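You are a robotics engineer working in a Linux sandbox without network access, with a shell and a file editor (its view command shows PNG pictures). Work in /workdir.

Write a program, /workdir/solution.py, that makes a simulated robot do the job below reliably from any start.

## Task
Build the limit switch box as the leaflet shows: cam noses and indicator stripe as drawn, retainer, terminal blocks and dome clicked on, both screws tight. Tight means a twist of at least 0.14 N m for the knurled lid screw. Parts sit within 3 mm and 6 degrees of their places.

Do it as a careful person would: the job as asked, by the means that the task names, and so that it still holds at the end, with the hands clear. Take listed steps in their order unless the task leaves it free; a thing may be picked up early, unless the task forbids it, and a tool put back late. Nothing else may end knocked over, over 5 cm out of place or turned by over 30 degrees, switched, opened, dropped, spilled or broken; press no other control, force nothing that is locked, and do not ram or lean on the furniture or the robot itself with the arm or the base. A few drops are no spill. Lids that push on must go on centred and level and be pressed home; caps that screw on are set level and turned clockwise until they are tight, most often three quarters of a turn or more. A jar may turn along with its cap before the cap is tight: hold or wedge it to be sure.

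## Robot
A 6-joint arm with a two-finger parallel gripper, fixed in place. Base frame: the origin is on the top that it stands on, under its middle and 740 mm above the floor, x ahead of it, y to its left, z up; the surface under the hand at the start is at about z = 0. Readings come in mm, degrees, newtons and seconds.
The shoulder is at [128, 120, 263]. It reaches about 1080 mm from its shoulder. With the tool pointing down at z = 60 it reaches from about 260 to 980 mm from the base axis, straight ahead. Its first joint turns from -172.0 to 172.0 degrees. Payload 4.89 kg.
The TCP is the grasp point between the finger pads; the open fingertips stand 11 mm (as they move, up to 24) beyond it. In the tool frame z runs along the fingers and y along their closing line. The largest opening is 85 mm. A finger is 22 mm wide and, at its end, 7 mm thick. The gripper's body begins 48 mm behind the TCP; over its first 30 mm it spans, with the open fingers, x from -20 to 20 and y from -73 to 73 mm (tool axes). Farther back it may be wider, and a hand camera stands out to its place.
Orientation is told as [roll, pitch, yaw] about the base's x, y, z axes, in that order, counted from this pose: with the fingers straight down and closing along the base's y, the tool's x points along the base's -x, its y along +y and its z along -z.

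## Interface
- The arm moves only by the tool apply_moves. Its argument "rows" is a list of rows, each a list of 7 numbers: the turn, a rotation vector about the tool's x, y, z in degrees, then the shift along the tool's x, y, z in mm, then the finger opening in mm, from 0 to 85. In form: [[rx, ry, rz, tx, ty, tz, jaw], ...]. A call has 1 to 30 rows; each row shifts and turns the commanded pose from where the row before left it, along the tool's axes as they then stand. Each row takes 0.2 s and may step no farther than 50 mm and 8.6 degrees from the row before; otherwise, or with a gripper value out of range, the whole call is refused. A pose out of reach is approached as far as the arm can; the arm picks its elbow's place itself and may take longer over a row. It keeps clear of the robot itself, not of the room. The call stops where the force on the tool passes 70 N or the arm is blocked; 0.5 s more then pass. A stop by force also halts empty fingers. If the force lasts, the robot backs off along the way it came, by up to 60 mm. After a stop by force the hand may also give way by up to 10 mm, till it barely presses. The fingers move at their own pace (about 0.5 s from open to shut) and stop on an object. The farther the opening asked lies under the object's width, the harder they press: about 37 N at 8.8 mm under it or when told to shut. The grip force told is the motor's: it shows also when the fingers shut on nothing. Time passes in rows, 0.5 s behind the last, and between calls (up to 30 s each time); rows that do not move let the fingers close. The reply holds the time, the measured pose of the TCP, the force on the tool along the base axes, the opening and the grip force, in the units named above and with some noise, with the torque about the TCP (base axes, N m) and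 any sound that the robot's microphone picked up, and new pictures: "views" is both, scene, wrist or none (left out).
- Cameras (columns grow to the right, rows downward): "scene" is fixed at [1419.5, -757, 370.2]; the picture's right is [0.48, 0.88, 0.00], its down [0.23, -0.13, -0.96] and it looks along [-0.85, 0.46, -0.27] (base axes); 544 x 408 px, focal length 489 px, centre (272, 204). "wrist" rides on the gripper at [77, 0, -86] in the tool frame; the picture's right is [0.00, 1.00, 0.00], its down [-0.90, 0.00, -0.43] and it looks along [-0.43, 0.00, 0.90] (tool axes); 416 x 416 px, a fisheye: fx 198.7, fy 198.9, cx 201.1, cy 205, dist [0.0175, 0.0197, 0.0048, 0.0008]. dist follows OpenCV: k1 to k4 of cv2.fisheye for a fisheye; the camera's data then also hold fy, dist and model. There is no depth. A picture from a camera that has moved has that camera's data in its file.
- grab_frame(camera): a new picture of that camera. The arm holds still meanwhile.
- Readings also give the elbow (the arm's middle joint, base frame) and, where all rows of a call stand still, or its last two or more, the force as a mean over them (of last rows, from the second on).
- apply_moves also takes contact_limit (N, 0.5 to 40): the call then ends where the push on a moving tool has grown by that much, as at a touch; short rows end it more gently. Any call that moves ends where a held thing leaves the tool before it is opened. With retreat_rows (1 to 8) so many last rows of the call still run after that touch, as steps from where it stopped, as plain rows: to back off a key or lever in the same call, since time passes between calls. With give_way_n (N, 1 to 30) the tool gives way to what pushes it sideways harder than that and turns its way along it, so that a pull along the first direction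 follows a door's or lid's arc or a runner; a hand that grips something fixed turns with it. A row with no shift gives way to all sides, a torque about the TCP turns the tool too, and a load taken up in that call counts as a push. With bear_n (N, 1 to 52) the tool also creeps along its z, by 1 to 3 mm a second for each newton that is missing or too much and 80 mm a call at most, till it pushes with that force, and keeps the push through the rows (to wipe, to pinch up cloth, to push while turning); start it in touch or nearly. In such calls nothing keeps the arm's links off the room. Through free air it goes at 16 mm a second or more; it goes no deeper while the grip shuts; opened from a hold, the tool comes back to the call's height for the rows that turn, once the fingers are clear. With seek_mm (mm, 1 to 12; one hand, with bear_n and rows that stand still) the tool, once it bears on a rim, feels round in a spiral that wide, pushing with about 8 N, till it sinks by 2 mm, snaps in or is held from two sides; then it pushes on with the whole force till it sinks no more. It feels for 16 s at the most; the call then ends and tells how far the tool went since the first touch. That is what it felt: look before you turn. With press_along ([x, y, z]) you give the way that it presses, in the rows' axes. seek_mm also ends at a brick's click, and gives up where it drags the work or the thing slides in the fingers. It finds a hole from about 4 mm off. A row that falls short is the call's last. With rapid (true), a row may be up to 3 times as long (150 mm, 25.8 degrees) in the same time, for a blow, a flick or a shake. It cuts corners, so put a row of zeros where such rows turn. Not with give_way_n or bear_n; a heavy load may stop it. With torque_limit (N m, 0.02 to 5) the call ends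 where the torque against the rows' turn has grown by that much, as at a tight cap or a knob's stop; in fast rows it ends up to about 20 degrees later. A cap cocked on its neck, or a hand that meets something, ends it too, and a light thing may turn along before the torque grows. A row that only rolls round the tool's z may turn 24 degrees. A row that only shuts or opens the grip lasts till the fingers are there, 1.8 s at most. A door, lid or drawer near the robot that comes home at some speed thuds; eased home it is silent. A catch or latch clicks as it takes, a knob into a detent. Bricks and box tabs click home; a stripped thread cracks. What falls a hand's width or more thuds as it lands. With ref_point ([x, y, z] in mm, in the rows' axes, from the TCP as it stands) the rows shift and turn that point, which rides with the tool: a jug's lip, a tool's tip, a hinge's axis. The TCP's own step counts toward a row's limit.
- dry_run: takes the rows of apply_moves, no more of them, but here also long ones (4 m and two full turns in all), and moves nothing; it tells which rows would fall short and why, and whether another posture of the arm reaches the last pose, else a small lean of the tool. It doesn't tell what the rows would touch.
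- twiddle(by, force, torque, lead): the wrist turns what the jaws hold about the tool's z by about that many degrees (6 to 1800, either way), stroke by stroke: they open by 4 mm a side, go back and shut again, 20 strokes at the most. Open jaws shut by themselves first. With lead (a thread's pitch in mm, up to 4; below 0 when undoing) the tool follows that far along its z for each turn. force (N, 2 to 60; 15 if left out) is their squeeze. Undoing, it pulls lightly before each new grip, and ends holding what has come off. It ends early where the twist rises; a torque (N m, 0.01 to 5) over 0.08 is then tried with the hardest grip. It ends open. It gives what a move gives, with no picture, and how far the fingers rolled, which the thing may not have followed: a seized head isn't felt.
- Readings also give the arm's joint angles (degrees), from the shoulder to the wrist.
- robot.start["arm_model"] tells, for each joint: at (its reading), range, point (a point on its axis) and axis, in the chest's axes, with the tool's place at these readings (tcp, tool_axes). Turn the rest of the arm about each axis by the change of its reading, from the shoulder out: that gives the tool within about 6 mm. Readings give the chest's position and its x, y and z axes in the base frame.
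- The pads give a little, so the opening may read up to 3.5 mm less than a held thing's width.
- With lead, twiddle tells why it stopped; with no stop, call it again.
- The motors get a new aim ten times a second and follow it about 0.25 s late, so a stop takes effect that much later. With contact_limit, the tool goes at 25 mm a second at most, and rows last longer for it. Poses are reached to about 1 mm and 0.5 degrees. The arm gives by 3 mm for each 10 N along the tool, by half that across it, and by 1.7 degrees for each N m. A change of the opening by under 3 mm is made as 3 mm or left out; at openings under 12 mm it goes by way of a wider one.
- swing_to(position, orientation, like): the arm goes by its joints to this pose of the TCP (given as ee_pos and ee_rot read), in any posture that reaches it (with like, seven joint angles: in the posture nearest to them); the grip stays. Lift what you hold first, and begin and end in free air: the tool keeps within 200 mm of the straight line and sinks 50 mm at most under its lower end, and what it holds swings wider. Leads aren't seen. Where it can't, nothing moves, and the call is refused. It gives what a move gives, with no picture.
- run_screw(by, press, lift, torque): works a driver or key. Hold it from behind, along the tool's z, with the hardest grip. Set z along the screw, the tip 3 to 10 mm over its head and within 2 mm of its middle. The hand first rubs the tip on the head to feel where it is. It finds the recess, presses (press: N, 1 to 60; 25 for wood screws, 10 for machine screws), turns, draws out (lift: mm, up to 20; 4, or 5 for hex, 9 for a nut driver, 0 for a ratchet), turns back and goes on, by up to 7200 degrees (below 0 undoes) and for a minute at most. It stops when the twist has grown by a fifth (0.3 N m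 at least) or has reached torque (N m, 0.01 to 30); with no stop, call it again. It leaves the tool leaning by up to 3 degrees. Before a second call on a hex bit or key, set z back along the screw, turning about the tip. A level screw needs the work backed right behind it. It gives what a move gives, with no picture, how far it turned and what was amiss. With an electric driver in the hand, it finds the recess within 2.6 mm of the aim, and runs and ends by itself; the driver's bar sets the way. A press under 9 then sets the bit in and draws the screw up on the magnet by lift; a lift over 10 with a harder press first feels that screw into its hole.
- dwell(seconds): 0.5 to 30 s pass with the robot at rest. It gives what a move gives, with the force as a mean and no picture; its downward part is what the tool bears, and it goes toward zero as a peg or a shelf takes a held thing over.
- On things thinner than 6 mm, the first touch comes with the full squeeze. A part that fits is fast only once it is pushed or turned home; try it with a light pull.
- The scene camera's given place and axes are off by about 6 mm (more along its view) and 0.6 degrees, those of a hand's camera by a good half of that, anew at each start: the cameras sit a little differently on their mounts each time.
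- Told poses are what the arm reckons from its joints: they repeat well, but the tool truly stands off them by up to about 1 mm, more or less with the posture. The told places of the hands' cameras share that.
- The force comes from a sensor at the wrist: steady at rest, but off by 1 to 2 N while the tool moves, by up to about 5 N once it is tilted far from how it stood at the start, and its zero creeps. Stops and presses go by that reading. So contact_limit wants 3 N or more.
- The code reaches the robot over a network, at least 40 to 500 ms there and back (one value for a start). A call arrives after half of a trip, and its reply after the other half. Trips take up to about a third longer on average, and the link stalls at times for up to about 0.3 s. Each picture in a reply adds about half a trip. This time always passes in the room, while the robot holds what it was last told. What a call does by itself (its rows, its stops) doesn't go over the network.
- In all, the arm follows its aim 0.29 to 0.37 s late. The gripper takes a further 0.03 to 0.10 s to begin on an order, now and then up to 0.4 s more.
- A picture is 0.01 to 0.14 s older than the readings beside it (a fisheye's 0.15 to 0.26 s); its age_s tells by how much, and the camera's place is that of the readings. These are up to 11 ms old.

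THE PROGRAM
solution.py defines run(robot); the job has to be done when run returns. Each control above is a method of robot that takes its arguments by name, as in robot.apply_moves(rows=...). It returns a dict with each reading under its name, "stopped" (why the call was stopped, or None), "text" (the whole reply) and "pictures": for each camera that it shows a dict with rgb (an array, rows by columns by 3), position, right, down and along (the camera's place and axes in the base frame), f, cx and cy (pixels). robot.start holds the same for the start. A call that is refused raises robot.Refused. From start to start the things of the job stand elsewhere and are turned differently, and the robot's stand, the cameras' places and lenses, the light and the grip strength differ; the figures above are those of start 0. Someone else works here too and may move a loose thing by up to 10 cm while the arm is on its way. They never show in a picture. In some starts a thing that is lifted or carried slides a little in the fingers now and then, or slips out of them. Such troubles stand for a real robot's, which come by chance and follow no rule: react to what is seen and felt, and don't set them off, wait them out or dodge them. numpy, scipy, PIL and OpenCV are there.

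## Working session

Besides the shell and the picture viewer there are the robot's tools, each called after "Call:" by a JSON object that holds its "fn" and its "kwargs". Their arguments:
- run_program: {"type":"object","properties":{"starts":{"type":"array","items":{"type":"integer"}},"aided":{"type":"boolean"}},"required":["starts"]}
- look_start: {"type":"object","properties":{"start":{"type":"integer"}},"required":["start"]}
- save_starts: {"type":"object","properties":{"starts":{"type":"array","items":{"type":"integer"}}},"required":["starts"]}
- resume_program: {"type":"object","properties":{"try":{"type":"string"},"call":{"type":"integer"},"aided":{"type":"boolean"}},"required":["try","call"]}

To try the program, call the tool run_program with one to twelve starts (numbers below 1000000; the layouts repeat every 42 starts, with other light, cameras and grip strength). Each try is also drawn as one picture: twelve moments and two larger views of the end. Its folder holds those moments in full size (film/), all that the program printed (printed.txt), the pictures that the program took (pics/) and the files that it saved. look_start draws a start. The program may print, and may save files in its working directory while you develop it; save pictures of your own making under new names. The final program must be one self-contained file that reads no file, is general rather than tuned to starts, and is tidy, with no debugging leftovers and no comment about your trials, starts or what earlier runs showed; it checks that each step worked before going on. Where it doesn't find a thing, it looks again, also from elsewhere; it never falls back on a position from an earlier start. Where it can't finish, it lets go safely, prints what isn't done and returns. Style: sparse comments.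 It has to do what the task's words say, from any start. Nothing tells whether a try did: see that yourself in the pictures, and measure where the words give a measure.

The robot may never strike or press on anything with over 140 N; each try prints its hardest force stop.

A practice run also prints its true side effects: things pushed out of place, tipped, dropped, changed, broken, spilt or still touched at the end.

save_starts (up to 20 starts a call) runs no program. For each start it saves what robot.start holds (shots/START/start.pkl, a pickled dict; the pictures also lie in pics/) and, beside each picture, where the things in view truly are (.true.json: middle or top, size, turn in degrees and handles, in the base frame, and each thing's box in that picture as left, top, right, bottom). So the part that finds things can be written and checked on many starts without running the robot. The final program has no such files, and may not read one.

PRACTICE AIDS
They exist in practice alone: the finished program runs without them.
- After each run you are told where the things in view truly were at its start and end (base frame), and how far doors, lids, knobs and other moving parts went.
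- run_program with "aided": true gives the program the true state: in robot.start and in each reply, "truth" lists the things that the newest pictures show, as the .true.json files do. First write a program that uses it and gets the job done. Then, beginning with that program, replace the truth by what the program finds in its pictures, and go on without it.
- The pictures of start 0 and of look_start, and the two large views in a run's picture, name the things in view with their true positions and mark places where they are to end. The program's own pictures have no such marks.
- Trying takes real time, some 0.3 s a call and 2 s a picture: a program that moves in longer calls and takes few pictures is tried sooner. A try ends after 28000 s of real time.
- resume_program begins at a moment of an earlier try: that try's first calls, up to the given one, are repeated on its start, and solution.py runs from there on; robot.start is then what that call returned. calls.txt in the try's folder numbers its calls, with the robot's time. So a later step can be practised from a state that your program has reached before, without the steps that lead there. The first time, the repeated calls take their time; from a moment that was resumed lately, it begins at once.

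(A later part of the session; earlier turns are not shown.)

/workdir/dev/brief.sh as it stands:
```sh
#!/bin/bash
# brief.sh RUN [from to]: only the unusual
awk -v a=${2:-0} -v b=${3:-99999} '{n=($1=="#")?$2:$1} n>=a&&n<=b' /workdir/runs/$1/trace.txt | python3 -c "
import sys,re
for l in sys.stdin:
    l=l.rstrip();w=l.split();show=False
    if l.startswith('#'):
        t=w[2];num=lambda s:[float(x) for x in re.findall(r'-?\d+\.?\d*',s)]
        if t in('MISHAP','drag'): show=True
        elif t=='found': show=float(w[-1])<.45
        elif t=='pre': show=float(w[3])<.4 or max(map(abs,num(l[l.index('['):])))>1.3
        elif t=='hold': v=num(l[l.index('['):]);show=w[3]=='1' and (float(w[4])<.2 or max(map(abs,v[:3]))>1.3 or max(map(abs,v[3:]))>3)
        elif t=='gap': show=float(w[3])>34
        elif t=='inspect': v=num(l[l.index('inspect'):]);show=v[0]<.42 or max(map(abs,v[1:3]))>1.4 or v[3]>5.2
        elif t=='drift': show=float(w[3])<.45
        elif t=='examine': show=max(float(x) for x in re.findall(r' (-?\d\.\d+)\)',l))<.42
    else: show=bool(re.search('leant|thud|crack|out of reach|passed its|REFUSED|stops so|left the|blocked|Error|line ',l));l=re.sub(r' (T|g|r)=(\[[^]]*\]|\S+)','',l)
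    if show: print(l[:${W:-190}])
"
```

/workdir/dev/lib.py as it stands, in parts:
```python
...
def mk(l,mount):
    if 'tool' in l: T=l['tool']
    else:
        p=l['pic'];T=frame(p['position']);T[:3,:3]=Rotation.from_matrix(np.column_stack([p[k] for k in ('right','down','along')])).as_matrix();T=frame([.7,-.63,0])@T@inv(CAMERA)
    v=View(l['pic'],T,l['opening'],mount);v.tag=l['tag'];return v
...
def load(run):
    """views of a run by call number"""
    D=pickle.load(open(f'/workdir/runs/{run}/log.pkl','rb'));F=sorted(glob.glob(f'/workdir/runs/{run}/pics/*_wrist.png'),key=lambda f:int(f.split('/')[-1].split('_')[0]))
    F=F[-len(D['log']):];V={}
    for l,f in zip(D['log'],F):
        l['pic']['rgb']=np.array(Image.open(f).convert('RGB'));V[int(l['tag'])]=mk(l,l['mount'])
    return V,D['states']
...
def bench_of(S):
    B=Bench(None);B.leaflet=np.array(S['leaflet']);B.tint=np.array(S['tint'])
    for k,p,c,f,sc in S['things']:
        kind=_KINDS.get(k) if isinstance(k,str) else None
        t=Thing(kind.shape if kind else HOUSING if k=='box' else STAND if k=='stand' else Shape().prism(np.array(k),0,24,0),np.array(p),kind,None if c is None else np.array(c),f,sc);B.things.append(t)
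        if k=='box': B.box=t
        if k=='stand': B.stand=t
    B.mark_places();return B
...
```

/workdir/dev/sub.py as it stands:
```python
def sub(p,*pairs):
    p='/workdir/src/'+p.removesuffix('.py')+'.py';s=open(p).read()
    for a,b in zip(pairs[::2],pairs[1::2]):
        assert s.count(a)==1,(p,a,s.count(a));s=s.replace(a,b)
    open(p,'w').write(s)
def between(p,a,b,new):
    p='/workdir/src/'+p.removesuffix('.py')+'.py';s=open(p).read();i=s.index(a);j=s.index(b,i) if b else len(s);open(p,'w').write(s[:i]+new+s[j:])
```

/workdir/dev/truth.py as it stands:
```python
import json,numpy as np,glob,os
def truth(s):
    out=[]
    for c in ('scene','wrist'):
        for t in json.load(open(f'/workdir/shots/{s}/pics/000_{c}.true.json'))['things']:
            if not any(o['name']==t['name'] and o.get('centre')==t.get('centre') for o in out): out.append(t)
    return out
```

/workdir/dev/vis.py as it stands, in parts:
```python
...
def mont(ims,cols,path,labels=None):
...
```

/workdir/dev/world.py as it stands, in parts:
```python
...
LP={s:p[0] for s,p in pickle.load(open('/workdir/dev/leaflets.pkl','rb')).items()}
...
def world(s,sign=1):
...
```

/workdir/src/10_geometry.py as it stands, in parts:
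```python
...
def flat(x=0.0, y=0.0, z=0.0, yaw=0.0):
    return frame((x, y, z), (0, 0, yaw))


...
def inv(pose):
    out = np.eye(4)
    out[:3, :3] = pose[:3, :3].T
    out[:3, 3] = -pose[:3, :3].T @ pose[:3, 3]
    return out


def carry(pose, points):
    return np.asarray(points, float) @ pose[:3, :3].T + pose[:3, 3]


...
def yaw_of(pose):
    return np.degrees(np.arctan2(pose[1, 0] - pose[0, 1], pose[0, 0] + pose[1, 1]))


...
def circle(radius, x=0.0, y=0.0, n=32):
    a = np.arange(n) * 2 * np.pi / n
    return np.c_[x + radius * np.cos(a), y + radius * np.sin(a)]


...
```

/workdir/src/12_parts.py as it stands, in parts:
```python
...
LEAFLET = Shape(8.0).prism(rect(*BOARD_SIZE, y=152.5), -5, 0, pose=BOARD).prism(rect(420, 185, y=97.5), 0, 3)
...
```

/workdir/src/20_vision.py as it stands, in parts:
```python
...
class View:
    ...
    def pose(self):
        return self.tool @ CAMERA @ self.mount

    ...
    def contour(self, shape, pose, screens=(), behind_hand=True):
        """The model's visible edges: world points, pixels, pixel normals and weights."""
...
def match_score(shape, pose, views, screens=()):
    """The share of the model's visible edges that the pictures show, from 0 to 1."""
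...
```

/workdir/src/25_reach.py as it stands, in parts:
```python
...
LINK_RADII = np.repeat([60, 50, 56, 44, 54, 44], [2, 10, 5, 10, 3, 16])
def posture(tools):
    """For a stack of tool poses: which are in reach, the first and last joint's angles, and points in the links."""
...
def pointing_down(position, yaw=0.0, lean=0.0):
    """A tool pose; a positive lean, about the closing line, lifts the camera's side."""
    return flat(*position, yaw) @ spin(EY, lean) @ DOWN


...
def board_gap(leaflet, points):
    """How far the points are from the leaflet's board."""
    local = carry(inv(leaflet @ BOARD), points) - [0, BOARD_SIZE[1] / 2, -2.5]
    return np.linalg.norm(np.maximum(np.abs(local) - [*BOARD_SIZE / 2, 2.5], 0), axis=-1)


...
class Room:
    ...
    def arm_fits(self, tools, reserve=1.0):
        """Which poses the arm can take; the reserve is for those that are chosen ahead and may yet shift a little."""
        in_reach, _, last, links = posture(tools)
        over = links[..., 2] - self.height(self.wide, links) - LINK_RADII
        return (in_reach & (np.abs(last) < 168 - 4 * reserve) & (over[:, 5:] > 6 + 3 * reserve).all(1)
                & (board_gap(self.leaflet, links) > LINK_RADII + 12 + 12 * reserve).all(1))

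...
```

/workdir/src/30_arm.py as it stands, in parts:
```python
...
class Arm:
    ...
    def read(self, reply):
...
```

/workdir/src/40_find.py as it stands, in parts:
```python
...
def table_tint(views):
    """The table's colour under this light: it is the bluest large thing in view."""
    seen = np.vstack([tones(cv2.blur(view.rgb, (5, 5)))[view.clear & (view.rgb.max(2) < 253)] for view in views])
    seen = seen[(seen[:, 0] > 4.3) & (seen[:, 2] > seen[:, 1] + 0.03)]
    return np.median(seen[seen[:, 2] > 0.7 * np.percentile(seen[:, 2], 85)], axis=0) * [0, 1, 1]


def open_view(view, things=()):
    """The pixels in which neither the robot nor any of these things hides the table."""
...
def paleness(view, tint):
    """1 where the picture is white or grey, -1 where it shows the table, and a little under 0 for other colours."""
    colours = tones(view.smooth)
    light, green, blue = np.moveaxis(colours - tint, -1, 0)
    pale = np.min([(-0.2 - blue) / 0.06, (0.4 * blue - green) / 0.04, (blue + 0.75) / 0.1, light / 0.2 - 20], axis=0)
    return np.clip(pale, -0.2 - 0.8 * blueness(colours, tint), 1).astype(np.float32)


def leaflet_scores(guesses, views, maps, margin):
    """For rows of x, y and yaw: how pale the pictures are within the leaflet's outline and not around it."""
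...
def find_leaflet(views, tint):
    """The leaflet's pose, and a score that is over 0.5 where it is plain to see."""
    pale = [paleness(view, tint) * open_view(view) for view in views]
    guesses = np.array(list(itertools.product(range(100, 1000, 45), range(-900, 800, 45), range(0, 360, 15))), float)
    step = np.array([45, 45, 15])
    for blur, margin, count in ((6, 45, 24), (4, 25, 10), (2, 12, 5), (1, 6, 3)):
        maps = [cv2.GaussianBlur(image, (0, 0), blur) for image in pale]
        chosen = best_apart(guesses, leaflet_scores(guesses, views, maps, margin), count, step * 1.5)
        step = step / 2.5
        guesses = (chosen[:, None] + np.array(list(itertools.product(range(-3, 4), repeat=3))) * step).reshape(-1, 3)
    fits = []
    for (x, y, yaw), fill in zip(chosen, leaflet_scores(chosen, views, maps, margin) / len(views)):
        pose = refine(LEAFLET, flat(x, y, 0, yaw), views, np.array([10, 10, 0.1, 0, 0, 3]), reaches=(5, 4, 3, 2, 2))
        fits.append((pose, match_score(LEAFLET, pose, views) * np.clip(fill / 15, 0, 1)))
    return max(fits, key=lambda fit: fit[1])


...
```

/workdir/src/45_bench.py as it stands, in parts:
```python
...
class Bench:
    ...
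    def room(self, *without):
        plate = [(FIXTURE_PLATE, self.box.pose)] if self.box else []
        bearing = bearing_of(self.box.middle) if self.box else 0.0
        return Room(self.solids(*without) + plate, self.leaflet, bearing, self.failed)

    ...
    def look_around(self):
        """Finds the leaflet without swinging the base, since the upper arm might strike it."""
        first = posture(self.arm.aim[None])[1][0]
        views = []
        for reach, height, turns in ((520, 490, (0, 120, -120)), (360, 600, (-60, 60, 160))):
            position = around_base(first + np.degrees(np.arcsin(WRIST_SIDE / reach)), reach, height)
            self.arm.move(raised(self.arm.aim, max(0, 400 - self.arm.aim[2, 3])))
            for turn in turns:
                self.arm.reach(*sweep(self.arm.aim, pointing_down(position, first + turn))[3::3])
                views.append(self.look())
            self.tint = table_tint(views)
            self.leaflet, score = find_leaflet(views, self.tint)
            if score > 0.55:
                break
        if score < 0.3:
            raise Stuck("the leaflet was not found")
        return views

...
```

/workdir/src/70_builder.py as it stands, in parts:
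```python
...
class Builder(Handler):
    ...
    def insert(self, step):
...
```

```bash
cd /workdir; for s in 104 139 45 48 50 51 53 54 59 60 58; do echo "== $s"; W=150 dev/brief.sh 025_start$s; done; awk '{n=($1=="#")?$2:$1} n>=180' runs/025_start58/trace.txt | grep -E 'found|fitting|staging|way' | cut -c1-100 | head -30; cut -c1-140 runs/025_start56/trace.txt
```

```text
== 104
# 119 inspect bush 0.66 [ 0.7 -0.7  5.6] [-0.4  0.2  0. ]
# 252 inspect microswitch 0.39 [-0.2 -0.1  0.7] [-0.2  0.1  1.6]
# 538 pre 0.6 0.64 [ 1.8 -0.2  0.1]
# 569 inspect lid screw 0.58 [0.6 1.7 3. ] [ 0.6 -0.  -0. ]
# 629 inspect lid screw 0.58 [-1.7 -0.1  3.1] [0.1 1.  0. ]
== 139
# 59 hold 1 0.11 [0.2 0.  0. ] [ 0. -0.  0.]
# 72 inspect bush 0.67 [ 0.2 -0.6  8. ] [-0.2 -0.  -0. ]
# 96 MISHAP the shaft has sunk in the fingers
# 547 MISHAP the lid screw has slid in the fingers
== 45
# 69 inspect bush 0.69 [ 0.3 -0.4  6.6] [-0.4  0.2 -0. ]
# 128 inspect red cam 0.63 [0.1 1.5 1. ] [ 0.6  0.4 -0.3]
# 187 hold 1 0.16 [-0.1 -0.1 -0. ] [-0.   0.   0.4]
# 187 MISHAP the microswitch has slid in the fingers
# 479 drift 0.31 [-0.1 -0.2  0.2] -0.08
# 543 pre 0.64 0.6 [-1.5  0.8  0.2]
547 apply_m {n:5, j:0} t=1392.9 p=[454.9, -133.7, 57.6] F=[-0.83, 0.59, 0.21] o=0.0 stopped in row 5: the held thing left the tool; the commanded pose
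# 547 MISHAP the lid screw has left the fingers
# 563 pre 0.67 0.64 [-1.6  0.7  0.2]
== 48
# 511 drag [36.  0.  0.]
# 598 hold 1 0.62 [-0.3  2.1 -0. ] [0.  0.  3.6]
# 627 drag [36.  0.  0.]
== 50
# 159 pre 0.02 0.75 [ 1.9 -4.9  0. ]
# 159 MISHAP the green cam is not where it was
# 163 examine [ 517.2 -524.2    3.7] {green ca:(0.03 -0.03)}
# 272 drag [-18.  27.   0.]
# 480 found grey terminal block [ 632.6 -446.8   -0.6] 109 0 0.43
== 51
# 133 pre 0.01 0.66 [4.7 0.8 0. ]
# 133 MISHAP the spacer is not where it was
# 137 examine [954.6 124.7   4.5] {spacer:(0.01 -0.01)}
# 264 hold 1 0.09 [-0.   0.1 -0. ] [-0.   0.   0.5]
# 264 MISHAP the microswitch has slid in the fingers
# 441 found grey terminal block [899.3  33.7   8.1] -13 90 0.43
# 531 hold 1 0.62 [ 0.4 -2.3  0.5] [ 1.  -0.  -0.9]
# 602 inspect lid screw 0.61 [-1.7 -0.   3.2] [-0.1  1.  -0. ]
# 613 inspect lid screw 0.54 [-1.9  0.5 -1.4] [ 0.2  1.  -0. ]
# 622 drag [36.  0.  0.]
# 645 MISHAP the indicator drum has slid in the fingers
== 53
# 538 MISHAP the lid screw has slid in the fingers
# 622 inspect lid screw 0.63 [-1.7  1.  -1.7] [0.6 1.2 0. ]
== 54
# 352 hold 1 0.04 [-0. -0. -0.] [-0. -0.  0.]
# 352 MISHAP the retainer has slid in the fingers
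# 393 found blue terminal block [ 832.8 -150.5    6.5] 174 90 0.44
# 535 drift 0.18 [-0.1  0.4 -0. ] -0.0
# 575 gap 54.1 [0.1 0.2]
# 676 examine [ 387.5 -557.5   12. ] {shaft:(0.06 0.06), insulato:(0.12 0.12), grey ter:(0.13 0.13), lid scre:(0.06 0.05), dome:(0.29 0.29)}
== 59
# 97 hold 1 0.11 [0.  0.2 0. ] [ 0.  -0.   0.1]
# 97 MISHAP the bush has slid in the fingers
# 124 inspect bush 0.67 [ 0.5 -0.6  6.3] [-0.5 -0.1 -0. ]
# 219 pre 0.01 0.72 [-1.1  4.3 -0. ]
# 219 MISHAP the green cam is not where it was
# 223 examine [ 934.5 -286.7    4.7] {green ca:(0.03 -0.03)}
# 277 hold 1 0.19 [-0.  -0.3 -0. ] [-0. -0. -0.]
# 277 MISHAP the microswitch has slid in the fingers
# 563 drift 0.31 [0.  0.1 0.1] 0.0
# 577 drag [  0. -36.   0.]
# 728 drag [27. 18.  0.]
== 60
# 116 inspect bush 0.67 [ 0.4 -0.7  5.5] [-0.1 -0.1  0. ]
# 241 MISHAP the microswitch has slid in the fingers
# 375 pre 0.01 0.54 [0.1 4.8 0. ]
# 375 MISHAP the blue terminal block is not where it was
# 379 examine [ 462.4 -465.9    7.1] {blue ter:(0.06 0.0)}
# 521 MISHAP the grey terminal block has slid in the fingers
# 564 MISHAP something lies where a part was to be put down
# 569 hold 1 0.19 [ 0. -0.  0.] [ 0.  -0.  -0.8]
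# 569 MISHAP the lid has slid in the fingers
# 599 drift 0.24 [-0.2  0.1  0. ] 0.0
622 apply_m {n:5, j:0} t=1381.3 p=[966.7, -114.6, 56.7] F=[0.87, 0.23, -0.79] o=0.0 stopped in row 5: the held thing left the tool; the commanded pose
# 622 MISHAP the lid screw has left the fingers
# 646 pre 0.57 0.55 [ 1.5  0.2 -0.2]
# 653 hold 1 0.6 [-0.3  1.4 -0. ] [-0.   0.   2.2]
# 653 drift 0.43 [-0.8  0.4  0.3] -0.06
# 711 inspect lid screw 0.65 [-1.5  0.8  3.1] [0.4 1.1 0. ]
# 722 inspect lid screw 0.61 [-1.5  0.8 -0.8] [0.4 1.2 0. ]
== 58
# 267 hold 1 0.16 [0.1 0.  0. ] [0. 0. 0.]
# 267 MISHAP the microswitch has slid in the fingers
# 284 hold 1 0.14 [0.  0.1 0. ] [-0.   0.  -0.5]
# 284 MISHAP the microswitch has slid in the fingers
# 301 MISHAP the microswitch has slid in the fingers
# 192 found green cam [ 206.3 -729.4   -1.4] 99 0 0.72
# 192 staging 45 0 0 37
# 206 found green cam [ 205.6 -729.6   -1.1] 101 0 0.72
# 206 fitting 0 0 0 37
# 230 found microswitch [ 342.7 -213.7   -1.4] -23 0 0.63
# 230 staging 41 0 0 48
# 244 found microswitch [ 204.9 -726.6   -1.2] -60 0 0.59
# 244 staging 41 0 0 48
# 258 found microswitch [ 204.1 -726.5   -1.2] -60 0 0.57
# 258 fitting 1 0 0 48
# 275 found microswitch [ 207.1 -728.1   -1.2] -99 0 0.57
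# 275 fitting 1 0 0 48
# 292 found microswitch [ 205.8 -730.5   -1.2] -100 0 0.57
# 292 fitting 1 0 0 48
# 309 found microswitch [ 206.6 -728.4   -1.4] -100 0 0.58
# 309 staging 41 0 0 48
# 323 found microswitch [ 207.1 -726.3   -1.4] -100 0 0.59
# 323 staging 41 0 0 48
# 337 found microswitch [ 207.2 -725.6   -1.6] -100 0 0.6
# 337 staging 41 0 0 48
# 351 found microswitch [ 206.8 -726.3   -1.4] -100 0 0.59
# 351 staging 41 0 0 48
# 365 found microswitch [ 206.6 -726.3   -1.5] -100 0 0.6
# 365 staging 41 0 0 48
# 379 found microswitch [ 207.4 -726.2   -1.6] -100 0 0.59
# 379 staging 41 0 0 48
# 393 found microswitch [ 207.  -726.    -1.5] -99 0 0.57
# 393 staging 41 0 0 48
# 407 found microswitch [ 207.2 -725.7   -1.3] -100 0 0.6
# 407 staging 41 0 0 48
1 apply_m {n:1, j:85} t=1.0 p=[621.2, 118.8, 399.8] r=[0.0, -0.1, 0.0] F=[-0.5, 0.7, -0.3] T=[-0.09, -0.06, -0.01] o=85.1 g=0.0 
2 apply_m {n:6, j:85} t=3.1 p=[565.7, 119.8, 490.3] r=[-0.1, 0.2, -1.4] F=[-0.86, 0.32, 0.24] T=[-0.04, -0.06, -0.01] o=85.1 g=0.0 
3 pic 0
4 apply_m {n:18, j:85} t=8.0 p=[566.0, 120.0, 489.7] r=[0.0, 0.3, 118.4] F=[-0.22, 0.16, -0.22] T=[0.0, -0.04, -0.01] o=85.1 g=0.1 
5 pic 1
6 apply_m {n:30, j:85} t=15.3 p=[566.2, 120.2, 489.6] r=[-0.2, 0.1, -121.7] F=[0.0, 0.5, -0.5] T=[-0.07, 0.0, 0.0] o=85.1 g=0.0 
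7 apply_m {n:3, j:85} t=16.9 p=[566.2, 120.2, 489.6] r=[-0.2, 0.1, -121.6] F=[-0.25, 0.38, -0.29] T=[-0.03, -0.01, 0.0] o=85.1 g=0.0 
8 pic 2
9 apply_m {n:11, j:85} t=21.5 p=[397.8, 124.8, 599.5] r=[-0.1, -0.2, -61.8] F=[-0.68, 0.43, -0.11] T=[-0.1, -0.02, 0.0] o=85.1 g=0.1 
10 pic 3
11 apply_m {n:18, j:85} t=26.4 p=[397.9, 125.0, 599.7] r=[0.1, -0.2, 58.3] F=[-0.2, 0.47, -0.23] T=[0.0, -0.06, 0.0] o=85.1 g=0.1 
12 pic 4
13 apply_m {n:16, j:85} t=30.9 p=[397.6, 124.7, 600.0] r=[0.0, 0.0, 158.2] F=[-0.33, 0.42, -0.04] T=[-0.1, -0.06, 0.0] o=85.1 g=0.1 
14 pic 5
15 apply_m {n:3, j:85} t=34.6 p=[397.6, 124.7, 600.0] r=[0.0, 0.0, 158.2] F=[-0.34, 0.5, -0.13] T=[-0.08, -0.08, 0.0] o=85.1 g=0.0 
```

```bash
cd /workdir && python3 -c "
import sys,glob;sys.path.insert(0,'dev')
from vis import mont
from PIL import Image;import numpy as np
F=sorted(glob.glob('runs/025_start56/pics/*_wrist.png'))[1:]
mont([np.array(Image.open(f).convert('RGB')) for f in F],3,'v/a.jpg',[f[-13:-10] for f in F])"; sed -n '1,/^def find_leaflet/p' src/40_find.py
```

```text
# ---------------------------------------------------------------- finding the large things

def tones(rgb):
    """Lightness, and how much greener and bluer than red a colour is, on a log scale."""
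    red, green, blue = np.moveaxis(np.log(rgb + 14), -1, 0)
    return np.stack([(red + green + blue) / 3, green - red, blue - red], -1)


def table_tint(views):
    """The table's colour under this light: it is the bluest large thing in view."""
    seen = np.vstack([tones(cv2.blur(view.rgb, (5, 5)))[view.clear & (view.rgb.max(2) < 253)] for view in views])
    seen = seen[(seen[:, 0] > 4.3) & (seen[:, 2] > seen[:, 1] + 0.03)]
    return np.median(seen[seen[:, 2] > 0.7 * np.percentile(seen[:, 2], 85)], axis=0) * [0, 1, 1]


def open_view(view, things=()):
    """The pixels in which neither the robot nor any of these things hides the table."""
    hidden = view.silhouette(ROBOT_BODY, np.eye(4), 2).astype(np.uint8)
    for link, radius in zip(posture(view.tool[None])[3][0, :17], LINK_RADII):
        hidden |= view.ball(link, radius + 15)
    for shape, pose in things:
        hidden |= view.silhouette(shape, pose, 2)
    return view.clear & (hidden == 0)


def blueness(colours, tint):
    """1 where the tones are the table's, 0 where they are not."""
    _, green, blue = np.moveaxis(colours - tint, -1, 0)
    return np.clip(np.minimum((blue + 0.6 * tint[2]) / 0.06, (0.2 - np.abs(green)) / 0.05), 0, 1)


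def paleness(view, tint):
    """1 where the picture is white or grey, -1 where it shows the table, and a little under 0 for other colours."""
    colours = tones(view.smooth)
    light, green, blue = np.moveaxis(colours - tint, -1, 0)
    pale = np.min([(-0.2 - blue) / 0.06, (0.4 * blue - green) / 0.04, (blue + 0.75) / 0.1, light / 0.2 - 20], axis=0)
    return np.clip(pale, -0.2 - 0.8 * blueness(colours, tint), 1).astype(np.float32)


def leaflet_scores(guesses, views, maps, margin):
    """For rows of x, y and yaw: how pale the pictures are within the leaflet's outline and not around it."""
    across, up = np.linspace(-210 + margin, 210 - margin, 5), np.linspace(margin, 305 - margin, 4)
    within = np.vstack([carry(BOARD, [(x, y, 0) for x in across for y in up]), [(x, 190 - margin, 0) for x in across]])
    rim = [(x, 305 + margin, 0) for x in across] + [(s * (210 + margin), y, 0) for s in (1, -1) for y in up]
    around = np.vstack([carry(BOARD, rim), [(x, y, 0) for x in across for y in (-margin, 190 + margin)]])
    points = np.vstack([within, around])
    sign = np.repeat([1, -1], [len(within), len(around)])
    poses = np.tile(np.eye(4), (len(guesses), 1, 1))
    poses[:, :3, :3] = Rotation.from_rotvec(guesses[:, 2:] * EZ, degrees=True).as_matrix()
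    poses[:, :2, 3] = guesses[:, :2]
    world = points @ poses[:, :3, :3].transpose(0, 2, 1) + poses[:, None, :3, 3]
    total = 0
    for view, pale in zip(views, maps):
        values = sample(pale, view.project(world)) * sign
        # The foot hides the surroundings of the board, and the board those of the foot.
        eye = ((view.eye - poses[:, :3, 3])[:, None] @ poses[:, :3, :3])
        hidden = np.zeros(values.shape, bool)
        for plane, depth in ((BOARD, 305), (np.eye(4), 190)):
            start, end = carry(inv(plane), eye), carry(inv(plane), points)
            hit = start + (end - start) * (start[..., 2:] / (start[..., 2:] - end[:, 2:] + 1e-6))
            hidden |= (np.abs(hit[..., 0]) < 210) & (np.abs(hit[..., 1] - depth / 2) < depth / 2)
        total += (values * ((sign > 0) | ~hidden)).sum(1)
    return total


def best_apart(guesses, scores, count, spacing):
    """The best rows of x, y and yaw that differ from each other by the spacing."""
    chosen, left = [], guesses[np.argsort(-scores)]
    while len(left) and len(chosen) < count:
        chosen.append(left[0])
        left = left[(np.abs(np.c_[left[:, :2] - left[0, :2], wrap(left[:, 2] - left[0, 2])]) > spacing).any(1)]
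    return np.array(chosen)


def find_leaflet(views, tint):
```

View /workdir/v/a.jpg

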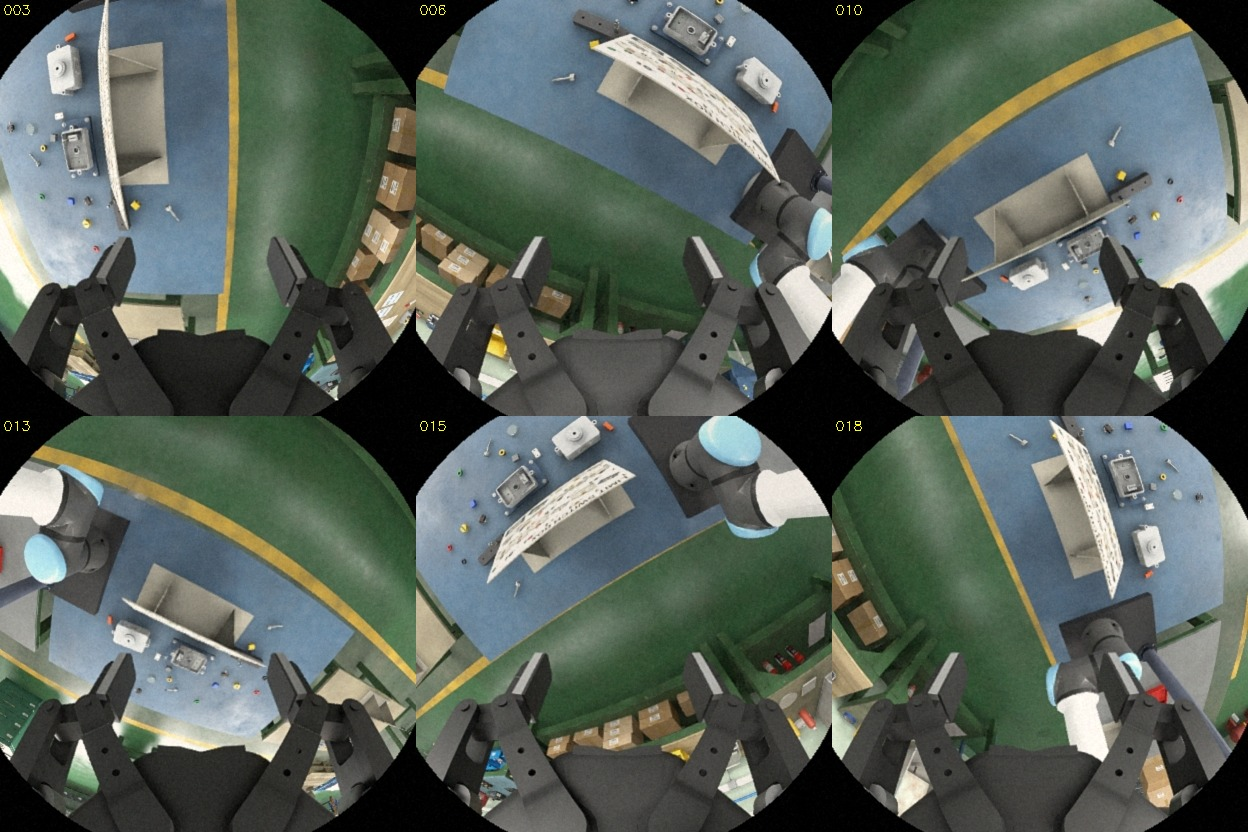

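```bash
cd /workdir && sed -n 30,45p dev/lib.py; sed -n '/^def match_score/,/^def /p;/^def refine/,/^def /p' src/20_vision.py; sed -n 103,118p src/12_parts.py; cat > /tmp/t.py <<'E'
exec(open('/workdir/dev/lib.py').read());exec(open('/workdir/dev/world.py').read())
V=list(load('025_start56').values());print(len(V),LP[14][:3,3],yaw_of(LP[14]))
for views in (V[:3],V):
    tint=table_tint(views);P,s=find_leaflet(views,tint);print(tint,P[:3,3],yaw_of(P),s,match_score(LEAFLET,P,views))
    pale=[paleness(v,tint)*open_view(v) for v in views];maps=[cv2.GaussianBlur(i,(0,0),1) for i in pale]
    print('fill',leaflet_scores(np.array([[*P[:2,3],yaw_of(P)],[*LP[14][:2,3],yaw_of(LP[14])]]),views,maps,6)/len(views))
ims=[]
for v,p in zip(V[:3],pale):
    im=v.rgb.astype(np.uint8).copy()
    for q in v.contour(LEAFLET,P)[1]: cv2.circle(im,(int(q[0]),int(q[1])),1,(255,0,255),-1)
    ims.append(im)
ims+=[np.dstack([((p+1)*127).astype(np.uint8)]*3) for p in pale[:3]]
mont(ims,3,'/workdir/v/a.jpg',list(range(6)))
E
python3 /tmp/t.py
```

```text
    for l,f in zip(D['log'],F):
        l['pic']['rgb']=np.array(Image.open(f).convert('RGB'));V[int(l['tag'])]=mk(l,l['mount'])
    return V,D['states']
_KINDS={k.name:k for k in (*SMALL_KINDS,LID)}
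def bench_of(S):
    B=Bench(None);B.leaflet=np.array(S['leaflet']);B.tint=np.array(S['tint'])
    for k,p,c,f,sc in S['things']:
        kind=_KINDS.get(k) if isinstance(k,str) else None
        t=Thing(kind.shape if kind else HOUSING if k=='box' else STAND if k=='stand' else Shape().prism(np.array(k),0,24,0),np.array(p),kind,None if c is None else np.array(c),f,sc);B.things.append(t)
        if k=='box': B.box=t
        if k=='stand': B.stand=t
    B.mark_places();return B
def plan_pic(B,room,c,r=200,marks=()):
    h=room.tight;i=((np.array(c[:2])-room.CORNER)/2).astype(int);n=r//2
    im=cv2.applyColorMap(np.clip(h[i[1]-n:i[1]+n,i[0]-n:i[0]+n]*3,0,255).astype(np.uint8),cv2.COLORMAP_TURBO)[...,::-1]
    im=cv2.resize(im,(600,600),interpolation=0)
def match_score(shape, pose, views, screens=()):
    """The share of the model's visible edges that the pictures show, from 0 to 1."""
    total = count = 0.0
    for view in views:
        _, pixels, normals, weight = view.contour(shape, pose, screens)
        if len(pixels):
            offset, plain = view.seek(pixels, normals, 2)
            aligned = np.clip(view.agreement(pixels + normals * offset[:, None], normals) * 4, 0, 1)
            total += (weight * np.sqrt(plain) * aligned * np.exp(-(offset / 1.1) ** 2)).sum()
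            count += weight.sum()
    return total / (count + 5)


def refine(shape, pose, views, spread, screens=(), reaches=(3, 2, 1.5, 1.5), axes=np.eye(3), prior=None):
def refine(shape, pose, views, spread, screens=(), reaches=(3, 2, 1.5, 1.5), axes=np.eye(3), prior=None):
    """Pulls the model onto the pictures' edges. spread: the doubt in mm and degrees about the given axes."""
    basis = np.kron(np.eye(2), axes) * spread
    prior = pose if prior is None else prior
    for reach in reaches:
        pivot = carry(pose, shape.middle)
        rows = []
        for view in views:
            points, pixels, normals, weight = view.contour(shape, pose, screens)
            if len(points):
                offset, plain = view.seek(pixels, normals, reach)
                rows.append(np.c_[view.flow(points, normals, pivot) @ basis, offset, weight * plain])
        if not rows:
            break
        gone = np.r_[pivot - carry(prior, shape.middle), turn_of(pose @ inv(prior))]
        step = robust_step(np.vstack(rows), reach, np.linalg.pinv(basis) @ gone)
        pose = nudged(pose, basis @ step, pivot)
    return pose


def robust_step(rows, reach, gone):
BOARD = frame((0, 0, 2), (60, 0, 0))
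BOARD_SIZE = np.array([420.0, 305.0])
LEAFLET = Shape(8.0).prism(rect(*BOARD_SIZE, y=152.5), -5, 0, pose=BOARD).prism(rect(420, 185, y=97.5), 0, 3)


def leaflet_bulk():
    """The leaflet in small pieces, so that heights and silhouettes follow it closely."""
    shape = Shape().prism(rect(330, 50, y=170), 0, 70, 0)
    for x in np.linspace(-157.5, 157.5, 4):
        shape.prism(rect(105, 190, x=x, y=95), 0, 4, 0)
        for y in np.arange(12.7, 305, 25.4):
            shape.prism(rect(105, 25.4, x=x, y=y), -6, 0, 0, pose=BOARD)
    return shape


LEAFLET_BULK = leaflet_bulk()Traceback (most recent call last):
  File "/tmp/t.py", line 2, in <module>
    V=list(load('025_start56').values());print(len(V),LP[14][:3,3],yaw_of(LP[14]))
           ^^^^^^^^^^^^^^^^^^^^^^^^^^
AttributeError: 'tuple' object has no attribute 'values'
```

View /workdir/v/a.jpg

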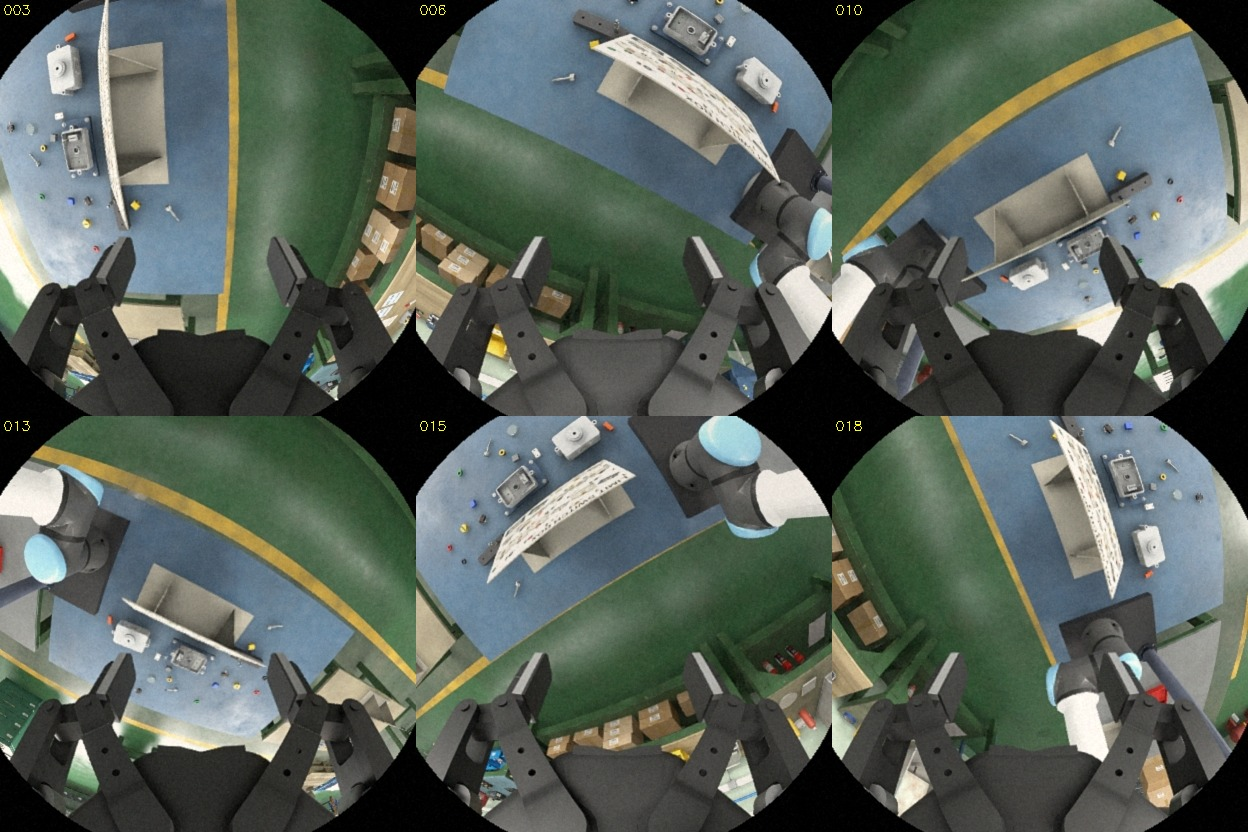

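```bash
cd /workdir && sed -i "s/load('025_start56').values()/load('025_start56')[0].values()/; s#mont(ims,3,#mont([cv2.resize(i,(300,300),interpolation=3) for i in ims],3,#" /tmp/t.py && python3 /tmp/t.py
```

```text
6 [ 472.3  -178.47   -0.01] -1.0110680796324838
[0.   0.19 0.32] [471.52  17.54  -0.01] 179.50784002414963 0.28979803788660546 0.28979803788660546
fill [20.38 14.79]
[0.   0.19 0.31] [478.48  17.83  -0.03] 179.58454274975705 0.29417286982728663 0.29417286982728663
fill [21.03 17.07]
```

```bash
cd /workdir && python3 - <<'E'
exec(open('dev/sub.py').read())
sub('40_find','''    fits = []
    for (x, y, yaw), fill in zip(chosen, leaflet_scores(chosen, views, maps, margin) / len(views)):
''','''    # Seen along its board, it looks much like itself turned round.
    turned = [[*carry(flat(x, y, 0, yaw), (0, 195, 0))[:2], yaw + 180] for x, y, yaw in chosen]
    chosen, fits = np.vstack([chosen, turned]), []
    for (x, y, yaw), fill in zip(chosen, leaflet_scores(chosen, views, maps, margin) / len(views)):
''','np.clip(fill / 15, 0, 1)','np.clip(fill / 12, 0, 1)')
sub('45_bench','''        """Finds the leaflet without swinging the base, since the upper arm might strike it."""
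        first = posture(self.arm.aim[None])[1][0]
        views = []
        for reach, height, turns in ((520, 490, (0, 120, -120)), (360, 600, (-60, 60, 160))):
''','''        """Finds the leaflet without swinging the base far, since the upper arm might strike it."""
        ahead = posture(self.arm.aim[None])[1][0]
        aside = ahead - 25 if ahead > -8 else ahead + 20
        views = []
        for first, reach, height, turns in ((ahead, 520, 490, (0, 120, -120)), (aside, 480, 560, (-60, 60, 160)),
                                            (ahead, 360, 600, (60, -60, -160))):
''')
E
cat > /tmp/t.py <<'E'
exec(open('/workdir/dev/lib.py').read());exec(open('/workdir/dev/world.py').read())
import os
for r in sys.argv[1:]:
    D=pickle.load(open(f'/workdir/runs/{r}/log.pkl','rb'));F=sorted(glob.glob(f'/workdir/runs/{r}/pics/*_wrist.png'),key=lambda f:int(f.split('/')[-1].split('_')[0]))[-len(D['log']):]
    V=[]
    for l,f in zip(D['log'][:3],F): l['pic']['rgb']=np.array(Image.open(f).convert('RGB'));V.append(mk(l,l['mount']))
    P,s=find_leaflet(V,table_tint(V));L=LP[int(r.split('start')[1])%42];d=inv(L)@P
    print(r[9:],d[:2,3].round(),round(yaw_of(d)),round(s,2),end=' | ',flush=True)
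E
(python3 /tmp/t.py $(ls runs | grep 025_) > /tmp/a.txt & python3 /tmp/t.py $(ls runs | grep 023_) > /tmp/b.txt; wait); cat /tmp/a.txt /tmp/b.txt; echo
cat > /tmp/t2.py <<'E'
exec(open('/workdir/dev/lib.py').read())
b=bench_of(pickle.load(open('/workdir/runs/025_start58/log.pkl','rb'))['states'][5]);room=b.room();print(b.box.pose[:3,3],yaw_of(b.box.pose),b.leaflet[:3,3],yaw_of(b.leaflet))
for P in ((207,-726,24),(330,-460,60),(330,-500,70)):
    T=np.array([pointing_down(P,y) for y in range(0,360,30)]);ir,f,l,links=posture(T)
    print(P,f[0].round(),l.round(),room.arm_fits(T)*1,room.arm_fits(T,0)*1,(board_gap(b.leaflet,links)-LINK_RADII).min(1).round())
E
python3 /tmp/t2.py
```

```text
104 [5. 9.] 0 0.41 | 139 [-7.  3.] 1 0.47 | 45 [-7.  2.] 0 0.63 | 48 [5. 3.] 0 0.57 | 50 [7. 1.] 0 0.56 | 51 [ 4. -1.] 1 0.59 | 53 [ 9. -4.] 0 0.39 | 54 [2. 5.] 0 0.63 | 56 [3. 1.] 1 0.5 | 58 [-8. -6.] 0 0.48 | 59 [-1. 12.] 0 0.56 | 60 [ 4. -1.] 0 0.4 | 52 [14. -0.] 1 0.35 | 57 [3. 1.] 0 0.77 | 62 [10.  8.] 1 0.44 | 64 [ 7. -4.] 0 0.42 | 72 [ 3. -1.] 0 0.5 | 75 [ 7. -3.] 1 0.49 | 76 [4. 1.] -1 0.37 | 83 [-1.  2.] 1 0.62 | 85 [-0.  4.] 0 0.42 | 88 [ 4. -2.] 0 0.52 | 91 [3. 0.] 0 0.44 | 97 [-2. -3.] 0 0.42 | 
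[ 330.59 -499.56   -1.34] -89.85888169304371 [ 524.35 -436.22    0.61] -99.02268060375003
(207, -726, 24) -89.0 [ -89. -119. -149. -179.  151.  121.   91.   61.   31.    1.  -29.  -59.] [1 1 1 0 1 1 1 1 1 1 1 1] [1 1 1 0 1 1 1 1 1 1 1 1] [308. 308. 308. 308. 308. 308. 308. 308. 308. 308. 308. 308.]
(330, -460, 60) -74.0 [ -74. -104. -134. -164.  166.  136.  106.   76.   46.   16.  -14.  -44.] [1 1 1 0 0 1 1 1 1 1 1 1] [1 1 1 1 1 1 1 1 1 1 1 1] [234. 234. 234. 234. 234. 234. 234. 234. 234. 234. 234. 234.]
(330, -500, 70) -75.0 [ -75. -105. -135. -165.  165.  135.  105.   75.   45.   15.  -15.  -45.] [1 1 1 0 0 1 1 1 1 1 1 1] [1 1 1 1 1 1 1 1 1 1 1 1] [233. 233. 233. 233. 233. 233. 233. 233. 233. 233. 233. 233.]
```

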